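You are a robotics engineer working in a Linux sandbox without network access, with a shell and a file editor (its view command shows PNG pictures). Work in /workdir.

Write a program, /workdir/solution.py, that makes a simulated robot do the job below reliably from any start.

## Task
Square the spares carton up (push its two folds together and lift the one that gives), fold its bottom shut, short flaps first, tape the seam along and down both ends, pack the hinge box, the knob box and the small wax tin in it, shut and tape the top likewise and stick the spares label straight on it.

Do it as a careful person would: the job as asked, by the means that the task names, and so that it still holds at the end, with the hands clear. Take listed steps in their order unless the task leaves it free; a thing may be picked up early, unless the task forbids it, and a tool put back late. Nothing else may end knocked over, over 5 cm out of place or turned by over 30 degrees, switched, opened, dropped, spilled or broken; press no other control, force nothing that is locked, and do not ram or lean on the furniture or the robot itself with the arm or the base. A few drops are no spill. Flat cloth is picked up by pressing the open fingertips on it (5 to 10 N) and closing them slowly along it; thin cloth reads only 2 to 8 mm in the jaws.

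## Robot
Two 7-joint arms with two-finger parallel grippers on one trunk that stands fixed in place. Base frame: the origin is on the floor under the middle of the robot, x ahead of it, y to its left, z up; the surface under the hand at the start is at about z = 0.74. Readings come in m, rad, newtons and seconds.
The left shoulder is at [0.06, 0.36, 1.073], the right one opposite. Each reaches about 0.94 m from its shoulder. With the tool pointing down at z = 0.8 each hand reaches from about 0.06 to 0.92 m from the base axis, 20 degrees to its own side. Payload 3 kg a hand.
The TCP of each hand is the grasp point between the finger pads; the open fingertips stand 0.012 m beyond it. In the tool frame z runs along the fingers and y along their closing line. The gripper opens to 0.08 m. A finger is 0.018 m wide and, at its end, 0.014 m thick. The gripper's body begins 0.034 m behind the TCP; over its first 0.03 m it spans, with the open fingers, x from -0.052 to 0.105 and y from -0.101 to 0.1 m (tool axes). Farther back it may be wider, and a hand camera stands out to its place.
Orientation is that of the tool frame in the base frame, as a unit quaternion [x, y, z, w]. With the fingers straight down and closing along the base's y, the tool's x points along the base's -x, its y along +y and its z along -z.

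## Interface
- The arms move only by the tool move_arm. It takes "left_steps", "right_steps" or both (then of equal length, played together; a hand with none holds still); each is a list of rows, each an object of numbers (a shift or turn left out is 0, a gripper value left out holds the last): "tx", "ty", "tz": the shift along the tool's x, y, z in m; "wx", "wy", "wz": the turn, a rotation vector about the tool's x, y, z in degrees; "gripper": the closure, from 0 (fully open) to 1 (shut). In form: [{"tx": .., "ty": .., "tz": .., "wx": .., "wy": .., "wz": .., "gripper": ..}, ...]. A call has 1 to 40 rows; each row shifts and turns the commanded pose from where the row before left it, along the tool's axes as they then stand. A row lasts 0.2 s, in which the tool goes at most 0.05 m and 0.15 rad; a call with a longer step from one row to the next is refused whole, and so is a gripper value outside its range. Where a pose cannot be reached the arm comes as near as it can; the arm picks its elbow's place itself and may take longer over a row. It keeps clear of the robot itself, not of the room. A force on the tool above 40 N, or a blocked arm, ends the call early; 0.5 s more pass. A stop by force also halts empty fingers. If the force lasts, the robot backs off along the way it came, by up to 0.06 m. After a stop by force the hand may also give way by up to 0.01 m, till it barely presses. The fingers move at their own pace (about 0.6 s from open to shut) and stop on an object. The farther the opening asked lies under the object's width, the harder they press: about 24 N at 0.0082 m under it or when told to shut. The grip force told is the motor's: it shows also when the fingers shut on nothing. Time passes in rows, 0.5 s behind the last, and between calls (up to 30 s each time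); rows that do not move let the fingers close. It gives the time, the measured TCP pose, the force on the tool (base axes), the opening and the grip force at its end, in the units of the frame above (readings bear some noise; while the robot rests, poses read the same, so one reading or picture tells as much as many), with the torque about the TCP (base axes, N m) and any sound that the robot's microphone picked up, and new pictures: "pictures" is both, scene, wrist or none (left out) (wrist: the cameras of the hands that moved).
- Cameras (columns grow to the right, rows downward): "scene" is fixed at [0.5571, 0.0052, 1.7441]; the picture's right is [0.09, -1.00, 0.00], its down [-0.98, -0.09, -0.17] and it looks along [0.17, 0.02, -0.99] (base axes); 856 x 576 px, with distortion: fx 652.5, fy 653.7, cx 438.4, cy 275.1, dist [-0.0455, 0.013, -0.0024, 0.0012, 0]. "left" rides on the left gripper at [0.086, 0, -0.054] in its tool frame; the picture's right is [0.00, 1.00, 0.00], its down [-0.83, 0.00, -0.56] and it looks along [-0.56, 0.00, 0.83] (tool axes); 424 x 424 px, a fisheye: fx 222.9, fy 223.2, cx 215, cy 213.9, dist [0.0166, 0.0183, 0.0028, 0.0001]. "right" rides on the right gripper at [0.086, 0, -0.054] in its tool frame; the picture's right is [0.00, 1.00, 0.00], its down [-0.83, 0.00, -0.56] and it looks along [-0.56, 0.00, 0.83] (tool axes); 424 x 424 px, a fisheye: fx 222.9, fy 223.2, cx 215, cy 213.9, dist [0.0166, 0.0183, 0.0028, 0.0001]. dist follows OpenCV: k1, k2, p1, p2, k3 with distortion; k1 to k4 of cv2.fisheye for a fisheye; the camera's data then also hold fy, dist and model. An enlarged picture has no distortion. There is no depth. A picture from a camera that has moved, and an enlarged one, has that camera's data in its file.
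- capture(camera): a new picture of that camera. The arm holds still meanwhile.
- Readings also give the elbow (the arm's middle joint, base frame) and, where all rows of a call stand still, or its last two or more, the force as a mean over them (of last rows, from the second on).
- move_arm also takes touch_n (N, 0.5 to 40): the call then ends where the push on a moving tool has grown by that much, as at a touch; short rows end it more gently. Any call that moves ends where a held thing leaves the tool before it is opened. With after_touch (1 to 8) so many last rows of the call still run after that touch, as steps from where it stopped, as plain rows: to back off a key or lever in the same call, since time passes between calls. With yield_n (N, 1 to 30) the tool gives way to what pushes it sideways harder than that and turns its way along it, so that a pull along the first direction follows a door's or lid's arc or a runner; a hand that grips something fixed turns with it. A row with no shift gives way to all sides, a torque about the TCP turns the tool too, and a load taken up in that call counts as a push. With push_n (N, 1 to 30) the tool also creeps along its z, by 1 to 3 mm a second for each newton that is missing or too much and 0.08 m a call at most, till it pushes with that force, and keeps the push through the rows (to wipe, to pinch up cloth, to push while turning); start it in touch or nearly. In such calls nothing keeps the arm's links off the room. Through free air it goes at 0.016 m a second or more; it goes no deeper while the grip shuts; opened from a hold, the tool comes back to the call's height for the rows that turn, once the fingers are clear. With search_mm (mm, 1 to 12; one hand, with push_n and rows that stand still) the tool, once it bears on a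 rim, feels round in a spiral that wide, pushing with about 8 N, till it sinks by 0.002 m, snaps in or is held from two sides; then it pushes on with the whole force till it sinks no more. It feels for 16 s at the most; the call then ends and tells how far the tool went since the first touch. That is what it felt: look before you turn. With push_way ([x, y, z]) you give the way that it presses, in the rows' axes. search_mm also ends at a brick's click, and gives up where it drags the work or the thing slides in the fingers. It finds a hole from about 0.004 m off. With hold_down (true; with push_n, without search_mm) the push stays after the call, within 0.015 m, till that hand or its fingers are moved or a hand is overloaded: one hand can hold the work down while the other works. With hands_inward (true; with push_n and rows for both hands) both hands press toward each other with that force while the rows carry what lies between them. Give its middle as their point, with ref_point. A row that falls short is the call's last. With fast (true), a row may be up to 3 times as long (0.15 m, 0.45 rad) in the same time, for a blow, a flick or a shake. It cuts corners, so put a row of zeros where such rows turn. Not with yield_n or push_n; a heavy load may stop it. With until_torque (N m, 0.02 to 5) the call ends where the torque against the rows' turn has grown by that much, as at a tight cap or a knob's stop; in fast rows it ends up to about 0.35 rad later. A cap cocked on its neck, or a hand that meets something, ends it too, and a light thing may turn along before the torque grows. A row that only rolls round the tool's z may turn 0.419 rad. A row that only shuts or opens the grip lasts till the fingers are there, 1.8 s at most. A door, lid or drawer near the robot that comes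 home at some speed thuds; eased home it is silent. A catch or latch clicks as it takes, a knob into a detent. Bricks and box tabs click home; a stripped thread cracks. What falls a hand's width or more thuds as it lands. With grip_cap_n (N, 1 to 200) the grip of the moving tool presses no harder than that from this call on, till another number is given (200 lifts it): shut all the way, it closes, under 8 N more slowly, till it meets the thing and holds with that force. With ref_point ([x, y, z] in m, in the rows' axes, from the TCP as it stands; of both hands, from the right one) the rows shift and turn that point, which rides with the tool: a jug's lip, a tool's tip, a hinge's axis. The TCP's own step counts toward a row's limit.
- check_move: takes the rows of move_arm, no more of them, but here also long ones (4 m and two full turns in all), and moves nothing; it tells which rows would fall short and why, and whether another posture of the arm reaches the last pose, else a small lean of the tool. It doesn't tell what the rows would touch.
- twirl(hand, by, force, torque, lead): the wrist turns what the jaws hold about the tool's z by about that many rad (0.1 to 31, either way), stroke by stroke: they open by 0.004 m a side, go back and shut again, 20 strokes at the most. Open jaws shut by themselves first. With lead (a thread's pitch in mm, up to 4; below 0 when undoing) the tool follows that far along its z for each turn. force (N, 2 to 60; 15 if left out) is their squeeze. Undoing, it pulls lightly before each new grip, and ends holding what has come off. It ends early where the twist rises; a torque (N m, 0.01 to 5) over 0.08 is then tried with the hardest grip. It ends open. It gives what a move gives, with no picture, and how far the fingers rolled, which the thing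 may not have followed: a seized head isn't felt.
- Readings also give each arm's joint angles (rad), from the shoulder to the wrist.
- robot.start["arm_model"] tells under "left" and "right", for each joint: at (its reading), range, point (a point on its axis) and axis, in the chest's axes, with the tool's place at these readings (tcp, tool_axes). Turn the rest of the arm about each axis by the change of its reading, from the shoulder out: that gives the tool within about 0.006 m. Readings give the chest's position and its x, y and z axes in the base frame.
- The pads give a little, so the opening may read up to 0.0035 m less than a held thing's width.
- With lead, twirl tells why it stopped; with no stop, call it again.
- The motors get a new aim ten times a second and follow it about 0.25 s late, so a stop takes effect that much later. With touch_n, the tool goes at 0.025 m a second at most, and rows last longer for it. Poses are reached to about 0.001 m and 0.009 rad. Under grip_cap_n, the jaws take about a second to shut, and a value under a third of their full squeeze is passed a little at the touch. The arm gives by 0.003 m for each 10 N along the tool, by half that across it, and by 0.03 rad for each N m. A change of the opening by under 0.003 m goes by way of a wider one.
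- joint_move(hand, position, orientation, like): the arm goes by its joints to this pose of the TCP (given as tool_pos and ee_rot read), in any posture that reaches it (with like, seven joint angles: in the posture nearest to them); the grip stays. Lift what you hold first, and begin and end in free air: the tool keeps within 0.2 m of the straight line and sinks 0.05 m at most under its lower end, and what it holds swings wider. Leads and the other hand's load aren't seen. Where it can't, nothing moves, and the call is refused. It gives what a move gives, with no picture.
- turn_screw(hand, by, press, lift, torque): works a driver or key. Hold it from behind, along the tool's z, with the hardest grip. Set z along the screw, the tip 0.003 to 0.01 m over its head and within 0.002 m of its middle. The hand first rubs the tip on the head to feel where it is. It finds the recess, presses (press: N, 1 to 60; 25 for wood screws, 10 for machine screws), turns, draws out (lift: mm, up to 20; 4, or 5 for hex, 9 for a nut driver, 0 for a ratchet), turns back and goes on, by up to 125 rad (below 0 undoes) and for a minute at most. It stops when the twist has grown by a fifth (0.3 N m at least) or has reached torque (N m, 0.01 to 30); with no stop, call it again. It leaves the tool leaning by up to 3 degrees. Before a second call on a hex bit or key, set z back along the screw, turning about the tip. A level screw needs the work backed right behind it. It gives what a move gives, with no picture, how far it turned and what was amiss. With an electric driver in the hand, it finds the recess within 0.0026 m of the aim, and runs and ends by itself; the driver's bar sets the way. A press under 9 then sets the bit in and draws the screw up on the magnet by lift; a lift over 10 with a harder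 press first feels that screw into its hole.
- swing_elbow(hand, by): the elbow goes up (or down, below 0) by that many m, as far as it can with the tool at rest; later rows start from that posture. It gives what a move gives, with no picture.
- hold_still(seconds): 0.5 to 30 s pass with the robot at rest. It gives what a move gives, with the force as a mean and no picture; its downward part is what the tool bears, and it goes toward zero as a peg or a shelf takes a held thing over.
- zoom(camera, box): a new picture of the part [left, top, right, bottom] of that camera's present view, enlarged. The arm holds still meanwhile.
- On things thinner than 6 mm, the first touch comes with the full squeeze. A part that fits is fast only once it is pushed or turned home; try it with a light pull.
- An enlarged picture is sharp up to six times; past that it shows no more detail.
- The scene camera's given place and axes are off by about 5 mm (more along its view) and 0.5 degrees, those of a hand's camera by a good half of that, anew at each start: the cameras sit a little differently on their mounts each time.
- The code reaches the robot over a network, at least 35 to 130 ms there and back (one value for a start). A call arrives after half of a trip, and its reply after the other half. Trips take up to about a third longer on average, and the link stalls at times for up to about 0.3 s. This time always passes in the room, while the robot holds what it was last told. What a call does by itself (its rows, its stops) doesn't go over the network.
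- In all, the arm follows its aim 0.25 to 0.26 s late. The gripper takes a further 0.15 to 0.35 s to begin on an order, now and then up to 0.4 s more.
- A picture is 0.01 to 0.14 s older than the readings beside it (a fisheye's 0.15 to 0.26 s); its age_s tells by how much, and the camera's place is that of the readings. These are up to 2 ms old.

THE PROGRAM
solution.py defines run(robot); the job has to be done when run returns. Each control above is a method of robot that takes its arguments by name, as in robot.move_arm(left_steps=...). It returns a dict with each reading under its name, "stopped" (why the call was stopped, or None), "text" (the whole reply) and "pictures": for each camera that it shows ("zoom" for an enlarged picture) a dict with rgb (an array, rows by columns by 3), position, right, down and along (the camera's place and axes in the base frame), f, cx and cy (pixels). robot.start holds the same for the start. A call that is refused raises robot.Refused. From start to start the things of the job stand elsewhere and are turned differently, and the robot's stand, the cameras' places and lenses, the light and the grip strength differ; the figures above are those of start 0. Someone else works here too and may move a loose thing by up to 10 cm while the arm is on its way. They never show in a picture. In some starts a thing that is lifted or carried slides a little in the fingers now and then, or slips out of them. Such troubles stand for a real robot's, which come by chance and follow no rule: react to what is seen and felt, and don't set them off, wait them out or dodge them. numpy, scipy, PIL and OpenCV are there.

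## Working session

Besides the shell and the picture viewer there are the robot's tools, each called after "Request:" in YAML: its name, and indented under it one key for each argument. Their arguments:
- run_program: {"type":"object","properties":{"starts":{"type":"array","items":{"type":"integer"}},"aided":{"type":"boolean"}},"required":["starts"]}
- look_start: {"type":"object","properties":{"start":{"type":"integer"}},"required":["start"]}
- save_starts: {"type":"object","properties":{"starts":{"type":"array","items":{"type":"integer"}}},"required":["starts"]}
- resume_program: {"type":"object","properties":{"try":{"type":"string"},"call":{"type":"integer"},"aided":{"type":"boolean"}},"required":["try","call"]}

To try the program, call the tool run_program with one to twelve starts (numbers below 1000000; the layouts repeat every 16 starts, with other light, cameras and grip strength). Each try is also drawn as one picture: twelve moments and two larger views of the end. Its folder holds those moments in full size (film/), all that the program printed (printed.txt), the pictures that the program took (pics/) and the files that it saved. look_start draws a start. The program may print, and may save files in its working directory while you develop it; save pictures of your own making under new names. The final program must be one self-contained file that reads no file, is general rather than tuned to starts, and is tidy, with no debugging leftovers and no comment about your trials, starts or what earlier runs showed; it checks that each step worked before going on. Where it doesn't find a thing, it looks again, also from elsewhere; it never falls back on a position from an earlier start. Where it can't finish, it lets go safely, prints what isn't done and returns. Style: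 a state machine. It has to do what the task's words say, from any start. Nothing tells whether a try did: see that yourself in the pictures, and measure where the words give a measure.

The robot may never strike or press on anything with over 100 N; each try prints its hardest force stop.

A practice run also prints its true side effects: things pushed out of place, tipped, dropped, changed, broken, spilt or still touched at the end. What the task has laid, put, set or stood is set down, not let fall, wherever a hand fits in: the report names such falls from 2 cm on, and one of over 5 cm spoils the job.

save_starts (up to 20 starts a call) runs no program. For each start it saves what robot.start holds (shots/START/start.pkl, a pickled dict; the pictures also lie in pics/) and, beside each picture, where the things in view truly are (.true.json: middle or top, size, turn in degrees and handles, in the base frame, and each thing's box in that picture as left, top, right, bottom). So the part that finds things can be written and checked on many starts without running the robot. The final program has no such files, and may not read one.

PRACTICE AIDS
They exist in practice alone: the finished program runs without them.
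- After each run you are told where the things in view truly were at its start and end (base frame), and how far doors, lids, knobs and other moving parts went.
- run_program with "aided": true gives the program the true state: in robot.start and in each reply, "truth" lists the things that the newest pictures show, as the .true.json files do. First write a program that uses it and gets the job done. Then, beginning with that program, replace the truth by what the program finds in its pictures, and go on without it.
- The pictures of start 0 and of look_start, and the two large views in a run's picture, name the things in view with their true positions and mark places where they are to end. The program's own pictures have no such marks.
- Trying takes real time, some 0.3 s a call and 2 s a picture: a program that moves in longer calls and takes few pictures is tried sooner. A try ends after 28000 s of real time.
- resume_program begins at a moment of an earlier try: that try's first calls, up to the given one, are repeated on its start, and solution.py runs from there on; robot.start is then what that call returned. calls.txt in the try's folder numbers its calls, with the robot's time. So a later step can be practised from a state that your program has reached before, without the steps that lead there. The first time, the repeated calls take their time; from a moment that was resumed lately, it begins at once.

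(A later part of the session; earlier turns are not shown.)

```bash
cd /workdir; ls; wc -l src/*; ls runs 2>/dev/null | tail -20
```

```text
dev
pics
runs
shots
solution.py
src
start0
tab.py
  270 src/p1.py
  319 src/p2.py
  999 src/p3.py
 1588 total
049_start264
050_start256
050_start258
050_start261
050_start263
050_start264
050_start267
050_start270
051_start273
051_start275
051_start276
051_start278
051_start281
051_start282
051_start284
051_start285
051_start287
051_start288
051_start290
051_start293
```

```bash
cd /workdir; cat dev/b.py; cat dev/x6.py; cat /tmp/ed.py; grep -n "def \|^class " src/p3.py
```

```text
# b.py [final | RUN:CALL[:state] ...] [stop=STATE,..] [peek=STATE,..] [extra=file] : build solution.py
import sys,glob,subprocess,ast,re
a=[x for x in sys.argv[1:] if '=' not in x]; o=dict(x.split('=') for x in sys.argv[1:] if '=' in x)
s=''.join(open(f'/workdir/src/p{i}.py').read()+('\n' if i<3 else '') for i in (1,2,3))
if a[:1]!=['final']:
    h=open('/workdir/dev/harness.py').read(); R=[]
    for spec in a:
        run,call,*st=spec.split(':')
        rows=[ast.literal_eval(l) for l in open(f'/workdir/runs/{run}/states.txt')]
        r=list([r for r in rows if r[0]==int(call)][-1])
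        if st: r[1]=st[0]
        t=float(re.search(rf'after call {call} t(\d+)',open(f'/workdir/runs/{run}/log.txt').read())[1])
        R.append((t,tuple(r))); print('resume',run,r[:2],t)
    h=h.replace('_RESUMES = []','_RESUMES = '+repr(R))
    for k in ('stop','peek','quit'):
        if k in o: h=h.replace(f'_{k.upper()} = ()',f'_{k.upper()} = {o[k].split(",")!r}')
    if 'extra' in o: h+=open('/workdir/dev/'+o['extra']).read()
    s+=h
open('/workdir/solution.py','w').write(s); subprocess.run(['python3','/workdir/dev/chk.py'])

def _true_y(s, picture="wrist"):
    a = s.arms; a.play({"right_steps": [{}] * 5}, dict(pictures=picture))
    T = {t["name"]: t for t in a.reply.get("truth") or []}
    C = [t for n, ts in a.robot.truth for t in ts if t["name"] == "spares carton inside"][-1]
    g = T["red tape gun"]; F = standing(*C["top"][:2], wrap(C["yaw"], 180))
    droop = cos(80) * np.tan(np.radians(g["yaw"] - wrap(C["yaw"], 180)))
    y = carry(np.linalg.inv(F), g["centre"])[1] + 0.141 * droop
    print(f"  P true y {y*1000:.1f} droop {np.degrees(droop):.1f} nominal {s.roller_place()*1000} f{a.force('right')} M{a.reply['right_moment']} w{a.width('right')*1000:.1f} carton yaw {C['yaw']} sounds {a.sounds}", file=_log)
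    return y

def _try(s):
    a = s.arms
    a.grip("right", 0); g = a.reply["right_grip_force"]
    y0 = _true_y(s, "both")
    if g < 25 or 28 < g < 31.5: plan = [(y, 0.009) for y in (0.02, 0.016, 0.013, 0.01, 0.007, 0.004, 0.0)]
    elif g > 37: plan = [(-y, 0.009) for y in (0.02, 0.016, 0.013, 0.01, 0.007, 0.004, 0.0)]
    else: plan = [(0.0, d) for d in (0.0, 0.002, 0.004, 0.006, 0.008, 0.01)]
    print("  P grip", g, file=_log)
    wall = None
    for y, d in plan:
        y -= y0
        a.move(right=s.gun(0.135, -TAPE_END, 80, y), step=0.01)
        a.sounds = ""
        if wall is None: wall = s.meet(X, HALF_LENGTH + BOARD, 2.5)[0]
        a.move(right=[s.gun(wall - d, -TAPE_END, 80, y), s.gun(wall - d, -0.03, 80, y)], step=0.004)
        print(f"  P plan y{(y+y0)*1000:.0f} d{d*1000:.0f}", file=_log)
        _true_y(s)
        if "rip" in a.sounds:
            for h in (-0.02, -0.01, 0.0, 0.01):
                a.sounds = ""
                a.move(right=s.gun(wall - d, h, 80, y), step=0.004); _true_y(s)
            break
        a.move(right=s.gun(0.135, -0.03, 80, y), step=0.01)
    a.move(right=s.gun(0.145, 0.04, 80), step=0.01)
    s.put_gun_back()
    a.move(left=gaze([s.carton.x + 0.11, s.carton.y, 0.9], -120, 35, 0.3))
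    a.rest("left", pictures="both")
    return None
_try.__name__ = "tape_far_end"
_Dev.tape_far_end = _try
import re
def sub(f,a,b,n=1):
    s=open(f).read(); assert s.count(a)==n,(a,s.count(a)); open(f,'w').write(s.replace(a,b))
P1,P2,P3=[f'/workdir/src/p{i}.py' for i in (1,2,3)]
14:def aloft(hand_pose, height=TRAVEL_Z):
19:def on_folds(flat, middle, left_rise, right_rise, squeeze, left_lean, right_lean):
28:def on_fold(flat, side, point, lean):
33:def on_short_flap(carton, side, shear, fold, radius, off=0.0):
44:def on_long_flap(carton, side, fold, radius, lean, off=0.0, inside=False):
54:def on_front_edge(carton, fold, radius):
60:def on_front_corner(carton, fold, width):
67:def sagged(droop, slid, aside=0.0, swung=0.0):
72:def with_gun(carton, grasp, x, height, slope, y):
79:def on_long_walls(carton, height, roll, slope, gap):
87:def in_carton(carton, x, height, roll):
92:def pinching(frame, x, height, pitch, width=0.0):
100:class Job:
114:    def __init__(self, robot):
129:    def run(self):
135:    def step(self, state):
147:    def tick_off(self, step):
151:    def is_done(self, step):
155:    def face(self):
159:    def let_go(self):
176:    def note_loss(self, hand, thing):
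184:    def both(self, pairs, **options):
191:    def views(self, width=None, **ways):
198:    def table_views(self):
204:    def locate(self, thing, views):
215:    def find(self, things):
225:    def close_in(self, hand, thing, look_from, width):
237:    def inspect(self):
260:    def look_inside(self):
274:    def grasp_for(self, hand, item, place, most_lean=35):
293:    def pick_up(self, hand, thing, grasp_at, width):
295:        def grasp_or_stop(place):
314:    def forget(self, hand):
318:    def release(self, hand):
323:    def set_down(self, hand, place):
333:    def room_at(self, item, place):
339:    def is_parked(self, item, place):
345:    def parking_place(self, item):
363:    def pull_nearer(self, item):
367:        def contact(place):
376:        def merit(shift):
398:    def survey(self):
417:    def clear_space(self):
436:    def stand_by(self, *hands):
444:    def look_at_flat(self):
456:    def place_flat(self):
460:        def hands(place, height):
475:    def square_up(self):
479:        def at_folds(gap, left_height=0.0, right_height=0.0):
507:    def sees_tube(self):
517:    def stand_up(self):
525:        def tipped(angle):
547:    def fold_short_flaps(self):
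551:        def hands(fold, radius, off=0.0):
568:    def swivel(self, y, yaw):
589:    def turn_lengthwise(self):
594:    def spread_back_flap(self):
598:        def hands(back, front, back_off=0.0, front_off=0.0):
612:    def fold_front_flap(self):
616:        def holder(height, y=0.02):
619:        def edge(*folds, radius=0.078):
640:    def fold_back_flap(self):
644:        def corner(*folds):
647:        def pusher(*rows):
669:    def hold_shut(self):
673:        def astride(height):
676:        def width(fold):
686:    def hold_down(self, spot):
693:    def gun(self, x, height, slope, y=0.0):
697:    def roller_place(self):
702:    def see_gun_in_hand(self, views):
704:        def handle(numbers):
713:    def meet(self, normal, distance, newtons):
720:    def roll(self, *way, step=0.006):
726:    def check_tape_ran(self):
732:    def over_gun_place(self):
735:    def put_gun_back(self):
747:    def return_gun(self):
755:    def fetch_gun(self):
766:    def tape_far_end(self):
777:    def tape_seam(self):
781:        def beside_seam(height):
793:    def tape_near_end(self):
805:    def check_tape(self):
815:    def turn_over(self):
820:        def hands(*args):
840:    def pack(self):
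856:    def leave_carton(self):
859:    def make_room(self):
872:    def shove(self):
879:        def swung(share, height):
892:    def turn_crosswise(self):
898:    def fetch_label(self):
900:        def hand(place, x, height, width=0.05):
915:    def stick_label(self):
937:    def press_label(self):
942:        def dab(x, height):
961:    def take_stock(self):
991:    def find_unpacked(self):
998:def run(robot):
```

```bash
cd /workdir; sed -n 1,345p src/p3.py
```

```text
# ------------------------------------------------------------------------------- hand poses for the work

STATION_X = 0.64
TRAVEL_Z = 1.07
GUN_WEIGHT = 4.1
GUN_ROLLER = np.array([0.141, -0.05, 0.029])
ROLLER_RADIUS = 0.012
TAPE_END = 0.047
HANDLE = 0.022
GUN_GRASP = pose([-0.036, -0.016, 0.029], down(0))
GUN_HANDLE = block((-0.136, -0.036), (-0.027, -0.005), (0.012, 0.04))


def aloft(hand_pose, height=TRAVEL_Z):
    """The same pose, raised to a height from which the hand can travel."""
    return raised(hand_pose, max(height - hand_pose[2, 3], 0))


def on_folds(flat, middle, left_rise, right_rise, squeeze, left_lean, right_lean):
    """Both hands, with their fingers' edges on the folds of a carton whose two lower walls rise in a V."""
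    crease = np.array([0, middle, 0.004])
    left = crease + 2 * HALF_LENGTH * np.array([0, cos(left_rise), sin(left_rise)])
    right = crease + 2 * HALF_WIDTH * np.array([0, -cos(right_rise), sin(right_rise)])
    inward = squeeze * unit(right - left)
    return on_fold(flat, 1, left + inward, left_lean), on_fold(flat, -1, right - inward, right_lean)


def on_fold(flat, side, point, lean):
    """One hand, leaning outward, with its fingers' edge at a point of a fold."""
    return flat @ touching(point, rot(X, -side * lean) @ down(90 * side), across=FINGER_HALF_WIDTH)


def on_short_flap(carton, side, shear, fold, radius, off=0.0):
    """The open hand, leaning outward, with its inner finger on the outside of a short flap."""
    along = -np.array([cos(shear), sin(shear), 0])
    out = side * np.cross(along, Z)
    point = (-side * HALF_LENGTH * X + carton.short_hinge * Z + 0.01 * side * along
             + radius * (cos(fold) * Z - sin(fold) * out) + (BOARD + off) * (cos(fold) * out + sin(fold) * Z))
    rotation = axes(-cos(35) * Z - sin(35) * out, along)
    inner_finger = -np.sign(rotation[:, 1] @ out) * (OPEN / 2 + FINGER_THICKNESS)
    return carton.frame @ touching(point, rotation, along=inner_finger)


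def on_long_flap(carton, side, fold, radius, lean, off=0.0, inside=False):
    """The half open hand, leaning outward, with both fingers on one face of a long flap."""
    out = side * Y
    normal = (-1 if inside else 1) * (cos(fold) * out + sin(fold) * Z)
    point = (HALF_WIDTH * out + carton.long_hinge * Z + radius * (cos(fold) * Z - sin(fold) * out)
             + (off if inside else off + BOARD) * normal)
    rotation = axes(-cos(lean) * Z - sin(lean) * out, out)
    return carton.frame @ touching(point, rotation, across=-FINGER_HALF_WIDTH * np.sign(rotation[:, 0] @ normal))


def on_front_edge(carton, fold, radius):
    """The fingers' ends on the front flap's free edge: pushed there, the carton does not slide away."""
    point = np.array([0, -HALF_WIDTH, carton.long_hinge]) + rot(X, -fold) @ [0, -0.002, radius]
    return carton.frame @ touching(point, axes(sin(32) * Y - cos(32) * Z, -Y))


def on_front_corner(carton, fold, width):
    """One finger on the front flap; as the flap shuts, the other comes to lie against the wall under it."""
    hinge = np.array([0, -HALF_WIDTH - BOARD / 2, carton.long_hinge])
    point = hinge + rot(X, -fold) @ [0, -BOARD / 2, width * cos(42) - BOARD]
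    return carton.frame @ touching(point, rot(X, 42) @ down(0), along=width / 2)


def sagged(droop, slid, aside=0.0, swung=0.0):
    """The grasp of a gun that has drooped about the fingers' closing line and slid along the fingers."""
    return GUN_GRASP @ np.linalg.inv(pose([0, aside, slid], rot(Y, droop) @ rot(Z, swung)))


def with_gun(carton, grasp, x, height, slope, y):
    """The hand that holds the gun's roller at a point over the seam, the gun sloping down away from the robot."""
    forward, up = cos(slope) * X - sin(slope) * Z, sin(slope) * X + cos(slope) * Z
    rotation = np.column_stack([forward, up, np.cross(forward, up)])
    return carton.frame @ pose([x, y, carton.top + height] - rotation @ GUN_ROLLER, rotation) @ grasp


def on_long_walls(carton, height, roll, slope, gap):
    """Both open hands, pointing at each other, with their fingers' ends on the two long walls."""
    reach = HALF_WIDTH + BOARD + gap + FINGER_HALF_WIDTH * abs(sin(slope))
    height += FINGER_HALF_WIDTH * (1 - cos(slope))
    return tuple(carton.frame @ touching([0, side * reach, height],
                                         rot(Y, roll) @ rot(X, side * slope) @ axes(-side * Y, Z)) for side in (1, -1))


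def in_carton(carton, x, height, roll):
    """The hand, which only just fits, inside the carton; a roll swings its fingers toward the near end."""
    return carton.frame @ pose([x - 0.068 * sin(roll), -0.025, height], rot(Y, roll) @ down(-90))


def pinching(frame, x, height, pitch, width=0.0):
    """The hand that slopes down along a frame's x, with the inner edge of its lower fingertip at a point."""
    rotation = axes(cos(pitch) * X - sin(pitch) * Z, -Y)
    return frame @ touching([x, 0, height], rotation, along=-np.sign(rotation[2, 1]) * width / 2)


# -------------------------------------------------------------------------------------------- the job

class Job:
    """The state machine. Each state does one step, checks it and returns the state that follows.

    Opening:  survey, clear_space, place_flat, square_up, stand_up
    Shutting: fold_short_flaps, turn_lengthwise, spread_back_flap, fold_front_flap, fold_back_flap, hold_shut
    Taping:   fetch_gun, tape_far_end, tape_seam, tape_near_end, check_tape
    Packing:  turn_over, spread_back_flap, pack, make_room, turn_crosswise, then shutting and taping again
    Label:    fetch_label, stick_label, press_label
    Setbacks: take_stock, return_gun, find_unpacked
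    """

    MOST_TRIES = 5
    MOST_VISITS = 25

    def __init__(self, robot):
        self.arms = Arms(robot)
        self.visits, self.setbacks = Counter(), Counter()
        self.mounts = {hand: np.zeros(6) for hand in SIDE}
        self.places = {}
        self.held = {}
        self.carton = None
        self.prospect = None
        self.gun_grasp = GUN_GRASP
        self.gun_home = None
        self.station_y = None
        self.unpacked = list(ITEMS)
        self.undone = ["square the carton up", "fold the bottom shut", "tape the bottom", "pack the carton",
                       "fold the top shut", "tape the top", "stick the label on"]

    def run(self):
        state = self.survey
        while state:
            state = self.step(state)
        print(f"Not done: {', '.join(self.undone)}." if self.undone else "The carton is packed, shut and labelled.")

    def step(self, state):
        """Runs a state and returns the next one. A setback leads to take_stock, unless it keeps coming back."""
        stage = state.__name__, len(self.undone)
        self.visits[stage] += 1
        try:
            return state() if self.visits[stage] <= self.MOST_VISITS else None
        except (Setback, self.arms.robot.Refused) as setback:
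            print(f"{state.__name__}: {setback}")
            self.setbacks[stage] += 1
            self.let_go()
            return self.take_stock if self.setbacks[stage] < self.MOST_TRIES else None

    def tick_off(self, step):
        if step in self.undone:
            self.undone.remove(step)

    def is_done(self, step):
        return step not in self.undone

    @property
    def face(self):
        """Which face of the carton is uppermost."""
        return "top" if self.carton.posture == "upright" else "bottom"

    def let_go(self):
        """Takes both hands up out of the work and sets down what they hold; a hand that steadies the carton is last."""
        for hand in ("right", "left"):
            try:
                thing, _ = self.held.get(hand, (None, None))
                if thing and self.arms.width(hand) < 0.015:
                    self.note_loss(hand, thing)
                elif thing is GUN:
                    self.put_gun_back()
                elif not thing and 0.001 < self.arms.width(hand) < 0.01:
                    self.arms.grip(hand, 0.03)
                self.arms.move(**{hand: aloft(self.arms.at(hand))}, step=0.02)
                if hand in self.held:
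                    self.set_down(hand, self.places[thing])
            except (Setback, self.arms.robot.Refused) as setback:
                print(f"while letting go: {setback}")

    def note_loss(self, hand, thing):
        """A gun that has slipped out has to go back to its place; an item that fell into the carton stays there."""
        self.forget(hand)
        if thing is GUN and self.gun_home is None:
            self.gun_home = self.places[GUN]
        if thing in self.unpacked and self.carton and self.carton.is_under(self.arms.at(hand)[:3, 3]):
            self.unpacked.remove(thing)

    def both(self, pairs, **options):
        """Moves the two hands together through (left, right) pairs of poses."""
        left, right = zip(*pairs)
        return self.arms.move(left, right, **options)

    # Looking.

    def views(self, width=None, **ways):
        """Takes hands to places and a picture from each."""
        self.arms.move(**ways, width=width)
        self.arms.rest(*ways, pictures="wrist")
        pictures = self.arms.reply["pictures"]
        return [View(hand, pictures[hand], self.mounts[hand], self.arms.width(hand)) for hand in ways]

    def table_views(self):
        """Ever new views of the whole table."""
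        for x, y, yaw in ((0.72, 0.26, 0), (0.78, 0.42, 25), (0.78, 0.13, 0)):
            yield self.views(**{hand: [aloft(self.arms.at(hand)), gaze([x, y * side, TABLE], yaw * side, 12, 0.47)]
                                for hand, side in SIDE.items()})

    def locate(self, thing, views):
        """Looks for a thing in some views, first where it was, and notes its place. Returns whether it was seen."""
        place, score = thing.fit(views, self.places[thing]) if thing in self.places else (None, 0)
        if score < 0.65:
            place, score = best([thing.search(views), (place, score)])
        if thing in ITEMS and not self.carton and FLAT in self.places and FLAT.gap(self.places[FLAT], place) == 0:
            place, score = thing.fit(views, [*place[:3], TABLE + FLAT.size[2]])
        if score > 0.45:
            self.places[thing] = place
        return score > 0.45

    def find(self, things):
        """Searches the table for things, from more places if need be. Returns the first views."""
        first = None
        for views in self.table_views():
            first = first or views
            things = [thing for thing in things if not self.locate(thing, views)]
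            if not things:
                return first
        raise Setback(f"the {things[0].name} is not to be seen")

    def close_in(self, hand, thing, look_from, width):
        """Looks at a thing from close by till it is seen to lie where the hand is aimed."""
        for _ in range(4):
            expected = self.places[thing]
            spot = look_from(expected)
            way = [aloft(spot, min(self.arms.at(hand)[2, 3], TRAVEL_Z)), spot]
            if not self.locate(thing, self.views(**{hand: way}, width=width)):
                break
            if np.linalg.norm(self.places[thing][:2] - expected[:2]) < 0.012:
                return self.places[thing]
        raise Setback(f"the {thing.name} is not where it was")

    def inspect(self):
        """Looks at the opened carton with both cameras and sees whether it is as in prospect or still as it was."""
        guesses = [guess for guess in (self.prospect, self.carton) if guess]
        middle = [guesses[0].x, guesses[0].y, TABLE + 0.7 * guesses[0].long_hinge]
        for swing in (60, 35):
            views = self.views(**{hand: [aloft(self.arms.at(hand)), gaze(middle, -swing * side, 27, 0.42)]
                                  for hand, side in SIDE.items()})
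            for hand in SIDE:
                self.arms.lift_elbow(hand)
            carton, score = best(guess.fit(views) for guess in guesses)
            for guess, x, y in product(guesses, (0, -0.06, 0.06), (0, -0.06, 0.06)):
                if score < 0.65:
                    carton, score = best([(carton, score), replace(guess, x=guess.x + x, y=guess.y + y).fit(views)])
            moved = (replace(guess, x=carton.x, y=carton.y, yaw=carton.yaw) for guess in guesses)
            carton, score = best([(carton, score), *(guess.fit(views) for guess in moved)])
            # Shut and bottom up, it has the outline of an open one that is upright: the tape tells them apart.
            if carton.posture == "inverted" and self.is_done("tape the bottom") and carton.taped(views) < 0.5:
                carton, score = Carton("upright", carton.x, carton.y, carton.yaw).fit(views)
            if score > 0.5:
                self.carton, self.prospect = carton, None
                return views
        raise Setback("the carton is not as it should be")

    def look_inside(self):
        """Looks down into the open carton. Returns how far along the seam each item that is seen there lies."""
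        frame, seen = self.carton.frame, {}
        views = self.views(left=in_carton(self.carton, 0, 0.21, 0))
        for item in ITEMS:
            place, score = best(item.fit(views, [*spot[:2], self.carton.yaw + 90, spot[2]])
                                for spot in carry(frame, block(np.linspace(-0.084, 0.084, 13), [-0.025], [2 * BOARD])))
            if score > 0.6 and self.carton.is_under([*place[:2], 0]):
                seen[item] = carry(np.linalg.inv(frame), [*place[:2], 0])[0]
        self.unpacked = [item for item in self.unpacked if item not in seen]
        return seen

    # Handling loose things.

    def grasp_for(self, hand, item, place, most_lean=35):
        """The most upright grasp of an item that the arm reaches, or None."""
        centre = carry(standing(*place), [0, 0, item.size[2] - 0.004])
        away = heading(centre - self.arms.shoulder(hand))
        yaws = away + np.arange(0, 360, 30) if item is TIN else place[2] + np.array([0, 180])
        others = [other for other in self.unpacked if other is not item]
        for lean in range(0, most_lean + 1, 5):
            options = []
            for yaw in yaws:
                pitch, roll = lean * np.clip(2 * cos(away - yaw), -1, 1), min(lean, 12) * sin(away - yaw)
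                grasp = pose(centre + 0.0001 * lean * Z, rot(Z, yaw) @ rot(Y, -pitch) @ rot(X, roll) @ down(0))
                if pitch <= 20 and self.arms.reaches(hand, grasp, 0.005):
                    fingers = carry(grasp, [[0, -0.045, 0], [0, 0.045, 0]])
                    room = min([0.025] + [other.gap(self.places[other], fingers).min() for other in others])
                    options.append((room - 0.00002 * abs(wrap(yaw - away + 60 * SIDE[hand])), grasp))
            if options:
                return max(options, key=lambda option: option[0])[1]
        return None

    def pick_up(self, hand, thing, grasp_at, width):
        """Grasps a thing that is `width` wide and lifts it a little; `grasp_at` gives the grasp for its place."""
        def grasp_or_stop(place):
            if (grasp := grasp_at(place)) is None:
                raise Setback(f"the {thing.name} is out of reach")
            return grasp

        place = self.close_in(hand, thing, lambda place: backed(grasp_or_stop(place), 0.12), OPEN)
        grasp = grasp_or_stop(place)
        self.arms.move(**{hand: backed(grasp, 0.035)}, step=0.025, width=width + 0.022)
        if self.arms.move(**{hand: grasp}, step=0.01, touch_n=8):
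            raise Setback(f"the fingers came down on something by the {thing.name}")
        if abs(self.arms.grip(hand, 0) - width) > 0.005:
            self.arms.grip(hand, OPEN)
            raise Setback(f"the fingers missed the {thing.name}")
        self.held[hand] = thing, np.linalg.inv(standing(*place)) @ self.arms.at(hand)
        self.arms.load[hand] = GUN_WEIGHT if thing is GUN else 1.3
        self.arms.move(**{hand: raised(grasp, 0.06)}, step=0.012)
        if self.arms.width(hand) < width - 0.006:
            raise Setback(f"the {thing.name} slipped out")

    def forget(self, hand):
        self.held.pop(hand, None)
        self.arms.load[hand] = 0.0

    def release(self, hand):
        """Opens the fingers just enough to leave what they hold."""
        self.forget(hand)
        self.arms.grip(hand, self.arms.width(hand) + 0.016)

    def set_down(self, hand, place):
        """Lowers what the hand holds till it stands at a place, and leaves it there."""
        thing, grasp = self.held[hand]
        target = standing(*place) @ grasp
        self.arms.move(**{hand: [aloft(target, self.arms.at(hand)[2, 3]), raised(target, 0.025)]}, step=0.03, turn=0.1)
        self.arms.feel(hand, raised(target, -0.006), 1.5 + self.arms.load[hand] * 0.6)
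        self.release(hand)
        self.places[thing] = place
        self.arms.move(**{hand: backed(self.arms.at(hand), 0.09)}, step=0.025)

    def room_at(self, item, place):
        """How far an item at a place, with fingers at its sides, would be from the other things."""
        rim = np.concatenate([item.rim(place), item.rim(place, -item.size[0], 0.04)])
        others = [(other, self.places[other]) for other in (*self.unpacked, FLAT) if other is not item]
        return min(other.gap(where, rim).min() for other, where in others)

    def is_parked(self, item, place):
        """Whether an item is out of the way of the work and can be picked from straight above."""
        return (item.rim(place)[:, 1].min() > self.station_y + 0.24
                and FLAT.gap(self.places[FLAT], item.rim(place)).min() > 0.025
                and self.grasp_for("left", item, place, 5) is not None)

    def parking_place(self, item):
```

```bash
cd /workdir; sed -n 665,999p src/p3.py
```

```text
        if min(self.carton.front, self.carton.back) < 34:
            raise Setback("the long flaps did not stay folded")
        return self.hold_shut

    def hold_shut(self):
        """Comes down astride the seam with the left hand, closing its fingers as the flaps sink."""
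        carton, radius = self.carton, 0.066

        def astride(height):
            return carton.frame @ touching([-0.035, 0, carton.top + height], rot(Y, -20) @ down(0), FINGER_HALF_WIDTH)

        def width(fold):
            return 2 * (HALF_WIDTH - radius * sin(fold) + BOARD * cos(fold))

        self.arms.move(left=[astride(0.11), astride(0.067)], width=width(40))
        for fold in (44, 54, 66, 80):
            self.arms.move(left=astride(radius * cos(fold)), step=0.005, width=width(fold))
        self.hold_down(astride(0))
        self.tick_off(f"fold the {self.face} shut")
        return self.fetch_gun

    def hold_down(self, spot):
        """Leaves the left hand bearing on the shut flaps."""
        self.arms.move(left=raised(spot, -0.004), step=0.008)
        self.arms.push("left", -Z, 17, hold_down=True)
        if abs(self.arms.at("left")[2, 3] - spot[2, 3]) > 0.006:
            raise Setback("the flaps are not shut under the fingers")

    def gun(self, x, height, slope, y=0.0):
        """The right hand's pose for the roller at a point, measured from the middle of the seam."""
        return with_gun(self.carton, self.gun_grasp, x, height, slope, y)

    def roller_place(self):
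        """Where the roller is, from the middle of the seam."""
        gun = np.linalg.inv(self.carton.frame) @ self.arms.at("right") @ np.linalg.inv(self.gun_grasp)
        return carry(gun, GUN_ROLLER) - self.carton.top * Z

    def see_gun_in_hand(self, views):
        """Notes how the gun, which is heavy at its head, has settled between the fingers."""
        def handle(numbers):
            return [carry(self.arms.at("right") @ np.linalg.inv(sagged(*numbers)), GUN_HANDLE)]

        numbers, score = fit(views, GUN.colour, handle, np.zeros(4), [8, 0.003, 0.003, 2], (24, 16, 10, 6, 4, 3))
        if self.arms.width("right") < HANDLE - 0.006 or (score > 0.2 and abs(numbers[0]) > 12):
            raise Setback("the gun has slipped in the fingers")
        if score > 0.2:
            self.gun_grasp = sagged(*numbers[:2])

    def meet(self, normal, distance, newtons):
        """Puts the roller against the carton's face that lies at a distance along its normal. Returns its place."""
        self.arms.push("right", -self.carton.frame[:3, :3] @ normal, newtons, seconds=4)
        if abs(self.roller_place() @ normal - distance - ROLLER_RADIUS) > 0.022:
            raise Setback("the roller does not meet the carton")
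        return self.roller_place()

    def roll(self, *way, step=0.006):
        """Takes the roller through some (x, height, slope) and listens whether the tape stays whole."""
        self.arms.move(right=[self.gun(*spot) for spot in way], step=step)
        if "snap" in self.arms.sounds:
            raise Setback("the tape tore")

    def check_tape_ran(self):
        """Tape that comes off the roll is heard to rip."""
        if "rip" not in self.arms.sounds:
            raise Setback("the tape did not run")
        self.arms.sounds = ""

    def over_gun_place(self):
        return pose([0.6, self.places[GUN][1] + 0.06, 1.03], down(0))

    def put_gun_back(self):
        """Takes the gun off the carton, if it is at work there, then the left hand, and lays the gun where it was."""
        hand = self.arms.at("right")
        if hand[2, 2] > -0.5:
            x, y, height = self.roller_place()
            clear = shifted(hand, [0.03 * np.sign(x) * (height < -0.005), 0, 0])
            self.arms.move(right=[clear, raised(clear, max(0.055 - height, 0))], step=0.012)
            self.arms.move(left=[raised(self.arms.at("left"), 0.065), shifted(self.arms.at("left"), [0, 0.04, 0.11])])
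            self.arms.move(right=[self.gun(max(x, -0.04), max(height, 0.07), 45, min(y, -0.16)), self.over_gun_place()],
                           step=0.03, turn=0.1)
        self.set_down("right", self.places[GUN])

    def return_gun(self):
        """Lays a gun that has slipped back where it belongs; a shallow grasp keeps the hand above the label feeder."""
        self.stand_by(*SIDE)
        self.pick_up("right", GUN, lambda place: raised(standing(*place) @ GUN_GRASP, 0.014), HANDLE)
        self.set_down("right", self.gun_home)
        self.gun_home = None
        return self.take_stock

    def fetch_gun(self):
        """Takes up the tape gun and brings its roller behind the carton's far wall."""
        self.gun_grasp = GUN_GRASP
        self.pick_up("right", GUN, lambda place: standing(*place) @ GUN_GRASP, HANDLE)
        ready = self.gun(0.145, 0.04, 80)
        self.arms.move(right=[aloft(self.arms.at("right"), 0.97), self.over_gun_place(),
                              self.gun(0.145, 0.06, 45, -0.2), ready], step=0.03, turn=0.1)
        self.see_gun_in_hand(self.views(right=ready))
        self.arms.move(right=self.gun(0.14, -TAPE_END, 80), step=0.02)
        return self.tape_far_end

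    def tape_far_end(self):
        """Rolls the tape up the far wall and sets the roller down on the top, past the edge that would catch it."""
        x = self.meet(X, HALF_LENGTH + BOARD, 3)[0] - 0.009
        self.arms.move(right=[self.gun(x, -TAPE_END, 80), self.gun(x, 0.008 - TAPE_END, 80)], step=0.004)
        self.arms.sounds = ""
        self.roll((x, 0.022, 80), (x - 0.009, 0.022, 80))
        self.check_tape_ran()
        self.gun_grasp = shifted(self.gun_grasp, (ROLLER_RADIUS - self.meet(Z, 0, 4)[2]) * X)
        self.roll((0.095, 0.008, 80), (0.062, 0.008, 83))
        return self.tape_seam

    def tape_seam(self):
        """Moves the left hand out of the gun's way, to beside the seam, and rolls on to past the near edge."""
        carton, arms = self.carton, self.arms

        def beside_seam(height):
            return carton.frame @ touching([0, 0.06, carton.top + height], rot(X, -42) @ down(-90), FINGER_HALF_WIDTH)

        self.prospect = replace(carton, front=90, back=90, ends=(90, 90))
        lifted = shifted(arms.aim["left"], [-0.01, 0, 0.055])
        arms.move(left=[lifted, pose(lifted[:3, 3] + [-0.02, 0.04, 0], down(-45)),
                        shifted(beside_seam(0.05), [-0.04, 0.03, 0]), beside_seam(0.02)])
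        self.hold_down(beside_seam(0))
        self.roll((-0.02, 0.005, 60), (-0.095, 0.003, 42), step=0.012)
        self.check_tape_ran()
        return self.tape_near_end

    def tape_near_end(self):
        """Goes wide of the near edge, rolls the tape down the wall and tips the gun till its blade cuts."""
        self.roll((-0.14, 0.001, 22), (-0.14, -0.009, 22), step=0.005)
        x = self.meet(-X, HALF_LENGTH + BOARD, 4)[0] + 0.003
        self.roll((x, -0.015, 22), (x, -TAPE_END, 22), step=0.005)
        self.check_tape_ran()
        for slope in (40, 50, 56, 62, 70):
            self.arms.move(right=self.gun(x - 0.00045 * max(slope - 50, 0), -TAPE_END, slope), step=0.008)
            if "snap" in self.arms.sounds:
                return self.check_tape
        raise Setback("the tape was not cut")

    def check_tape(self):
        """Puts the gun back and looks whether the tape holds the flaps shut all along the seam."""
        self.put_gun_back()
        views = self.inspect()
        if self.carton.taped(views) < 0.95:
            raise Setback("the tape does not cover the seam")
        self.carton = replace(self.carton, front=90, back=90)
        self.tick_off(f"tape the {self.face}")
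        return self.fetch_label if self.face == "top" else self.turn_over

    def turn_over(self):
        """Squeezes the carton between both hands, lifts it and rolls it over onto its taped bottom."""
        carton, middle = self.carton, 0.075
        grip = carton.top - middle + 0.002

        def hands(*args):
            return on_long_walls(carton, *args)

        self.both([[carton.frame @ pose([0, 0.17 * side, 0.3], down(-90 * side)) for side in (1, -1)],
                   hands(0.22, -180, -38, 0.04), hands(grip, -180, -38, 0.02)], width=OPEN)
        self.both([hands(grip, -180, -38, -0.005)], step=0.005)
        self.both([hands(grip + 0.03, -180, -38, -0.005)], step=0.01)
        self.both([hands(0.2, -180, 0, -0.0045)], step=0.02, turn=0.08)
        self.both([hands(0.2, roll, 0, -0.0045) for roll in (-135, -90, -45, 0)], turn=0.12)
        self.both([hands(middle + 0.03, 0, 24, -0.0045)], step=0.02, turn=0.08)
        self.both([hands(middle - 0.005, 0, 24, -0.0045)], touch_n=3)
        apart = [shifted(self.arms.at(hand), [0, 0.03 * side, 0.005]) for hand, side in SIDE.items()]
        self.both([apart], step=0.008)
        self.both([[raised(hand, 0.1) for hand in apart],
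                   [carton.frame @ pose([0, 0.22 * side, 0.3], down(70 * side)) for side in (1, -1)]])
        self.inspect()
        if self.carton.posture != "upright":
            raise Setback("the carton did not turn over")
        return self.spread_back_flap

    def pack(self):
        """Puts the next item in: the hinge box toward the near end, the knob box in the middle and the tin on that."""
        item, carton, arms = self.unpacked[0], self.carton, self.arms
        x, roll, lowest = (0, 26, 0.044) if item is HINGES else (0.003, 0, 0.039)
        self.stand_by("right")
        self.pick_up("left", item, lambda place: self.grasp_for("left", item, place, 10), item.size[1])
        over = [in_carton(carton, x, height, roll) for height in (0.26, 0.2)]
        arms.move(left=[aloft(arms.at("left"), TABLE + 0.26), *over], step=0.03)
        arms.feel("left", in_carton(carton, x, lowest, roll), 4)
        if arms.at("left")[2, 3] > TABLE + 0.092:
            raise Setback(f"the {item.name} does not go in")
        self.release("left")
        self.unpacked.remove(item)
        self.leave_carton()
        return self.make_room

    def leave_carton(self):
        self.arms.move(left=[raised(self.arms.at("left"), 0.025), in_carton(self.carton, 0, 0.21, 0)], step=0.02)

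    def make_room(self):
        """Pushes the hinge box to the carton's near end, so that the middle is free for what is still to come."""
        for _ in range(4):
            seen = self.look_inside()
            if self.unpacked[:1] != [KNOBS] or seen.get(HINGES, 0) < -0.07:
                break
            self.shove()
        self.inspect()
        if self.unpacked:
            return self.pack
        self.tick_off("pack the carton")
        return self.turn_crosswise

    def shove(self):
        """Lowers the shut fingers into the middle of the carton and opens them, which pushes a box to the near end.

        Where they come down on the box itself, they drag it that way by its lid, which makes room for the next try.
        """
        arms = self.arms

        def swung(share, height):
            return in_carton(self.carton, -0.005 * share, height, 5 * share)

        arms.move(left=swung(-1, 0.07), step=0.02, width=0)
        if arms.feel("left", swung(-1, 0.04), 3):
            arms.push("left", -Z, 5)
            arms.move(left=swung(1, arms.aim["left"][2, 3] - TABLE), step=0.004, turn=0.04)
        else:
            arms.move(left=swung(0, 0.039), step=0.008)
            arms.grip("left", OPEN)
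            arms.grip("left", 0.05)
        self.leave_carton()

    def turn_crosswise(self):
        """Turns the carton so that each hand has a short flap before it."""
        if abs(self.carton.yaw + 90) > 20:
            self.swivel(self.station_y, -90)
        return self.fold_short_flaps

    def fetch_label(self):
        """Scoops up the end of the label that stands out of its feeder, pinches it and draws the label off."""
        def hand(place, x, height, width=0.05):
            return pinching(standing(*place[:2], place[2] + 90, TABLE + FEEDER_HEIGHT), x, height, 60, width)

        self.stand_by("left")
        place = self.close_in("right", LABEL, lambda place: backed(hand(place, -0.05, 0), 0.13), 0.05)
        self.arms.move(right=[hand(place, -0.075, height) for height in (0.03, -0.014)], step=0.012)
        self.arms.move(right=[hand(place, -0.049, -0.014), hand(place, -0.039, 0.014)], step=0.006)
        for width in (0.036, 0.022, 0.008, 0):
            self.arms.move(right=hand(place, -0.039, 0.014, width), width=width)
        self.arms.move(right=hand(place, -0.06, 0.06, 0), step=0.012)
        if LABEL.fit(self.views(right=hand(place, -0.09, 0.16, 0)), place)[1] > 0.6:
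            raise Setback("the label stayed in its feeder")
        del self.places[LABEL]
        return self.stick_label

    def stick_label(self):
        """Lays the label along the front flap; the left hand pins its far end while the right one peels off it."""
        carton, arms = self.carton, self.arms
        frame = carton.frame @ pose([-0.007, -HALF_WIDTH / 2, carton.top])
        finger = (OPEN + FINGER_THICKNESS) / 2
        pin = frame @ touching([0.046, 0.01, 0], rot(Y, 8) @ down(180), across=FINGER_HALF_WIDTH, along=finger)
        arms.move(right=pose(arms.at("right")[:3, 3], pinching(frame, 0, 0, 85)[:3, :3]))
        arms.lift_elbow("right")
        arms.move(right=[pinching(frame, -0.002, *spot) for spot in ((0.16, 80), (0.14, 45), (0.1, 45))], step=0.03)
        arms.move(right=[pinching(frame, x, height, 45) for x, height in (
            (-0.002, 0.076), (-0.008, 0.07), (-0.022, 0.048), (-0.032, 0.02))], step=0.006)
        arms.move(left=[shifted(pin, [0.01, 0.2, 0.1]), shifted(pin, [0.015, 0.07, 0.03])], width=OPEN)
        arms.move(left=[shifted(pin, [0.005, 0, 0.02]), pin], step=0.01)
        arms.push("left", -Z, 10)
        for width in (0.012, 0.024):
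            arms.move(right=pinching(frame, -0.032 - width / 4, 0.02, 45, width), width=width)
        arms.move(right=pinching(frame, -0.06, 0.016, 45, 0.024), step=0.004)
        arms.move(right=pinching(frame, -0.09, 0.016, 45, 0.024), step=0.006)
        clear = pinching(frame, -0.11, 0.05, 45, 0.024)
        arms.move(right=[clear, shifted(clear, [0, -0.16, 0.01])], step=0.015)
        return self.press_label

    def press_label(self):
        """Presses the label on from end to end and looks whether it sits straight."""
        carton, arms = self.carton, self.arms
        frame = carton.frame @ pose([0, -HALF_WIDTH / 2, carton.top])

        def dab(x, height):
            return frame @ touching([x, 0, height], down(180))

        self.stand_by("right")
        arms.move(left=[raised(arms.at("left"), 0.02), dab(0.048, 0.03)], step=0.02)
        arms.grip("left", 0.03)
        for x in np.linspace(0.048, -0.048, 7):
            arms.move(left=[dab(x, 0.012), dab(x, -0.004)], step=0.006)
            arms.move(left=dab(x, 0.012), step=0.01)
        views = self.inspect()
        middle = carry(self.carton.frame, [0, -HALF_WIDTH / 2, self.carton.top])
        expected = [*middle[:2], self.carton.yaw - 90, middle[2] - FEEDER_HEIGHT]
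        place, score = replace(LABEL, colour="white on card").fit(views, expected)
        if score < 0.55 or abs(wrap(place[2] - self.carton.yaw + 90)) > 8:
            raise Setback("the label is not seen to sit straight")
        self.tick_off("stick the label on")
        self.stand_by(*SIDE)
        return None

    def take_stock(self):
        """After a setback: finds the loose things again, sees how far the carton has got and goes on from there."""
        if self.station_y is None:
            return self.survey
        self.find([GUN])
        if self.gun_home is not None:
            return self.return_gun
        if self.carton:
            self.inspect()
        elif not self.sees_tube():
            self.find([FLAT, *ITEMS])
            return self.clear_space
        carton = self.carton
        if carton.posture == "lying":
            return self.stand_up
        self.tick_off("square the carton up")
        if self.is_done("tape the top"):
            if LABEL in self.places:
                return self.fetch_label
            return self.stick_label if self.arms.width("right") < 0.002 else self.press_label
        if self.is_done(f"tape the {self.face}"):
            return self.turn_over
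        if self.face == "top" and not self.is_done("pack the carton"):
            return self.find_unpacked if carton.back < -15 else self.spread_back_flap
        if carton.front > 34:
            return self.hold_shut if carton.back > 34 else self.fold_back_flap
        if carton.front > 12:
            return self.fold_front_flap
        return self.turn_lengthwise if min(carton.ends) > 40 else self.turn_crosswise

    def find_unpacked(self):
        """Sees which items are in the carton and where on the table the others are."""
        self.look_inside()
        self.find(self.unpacked)
        return self.make_room


def run(robot):
    Job(robot).run()
```

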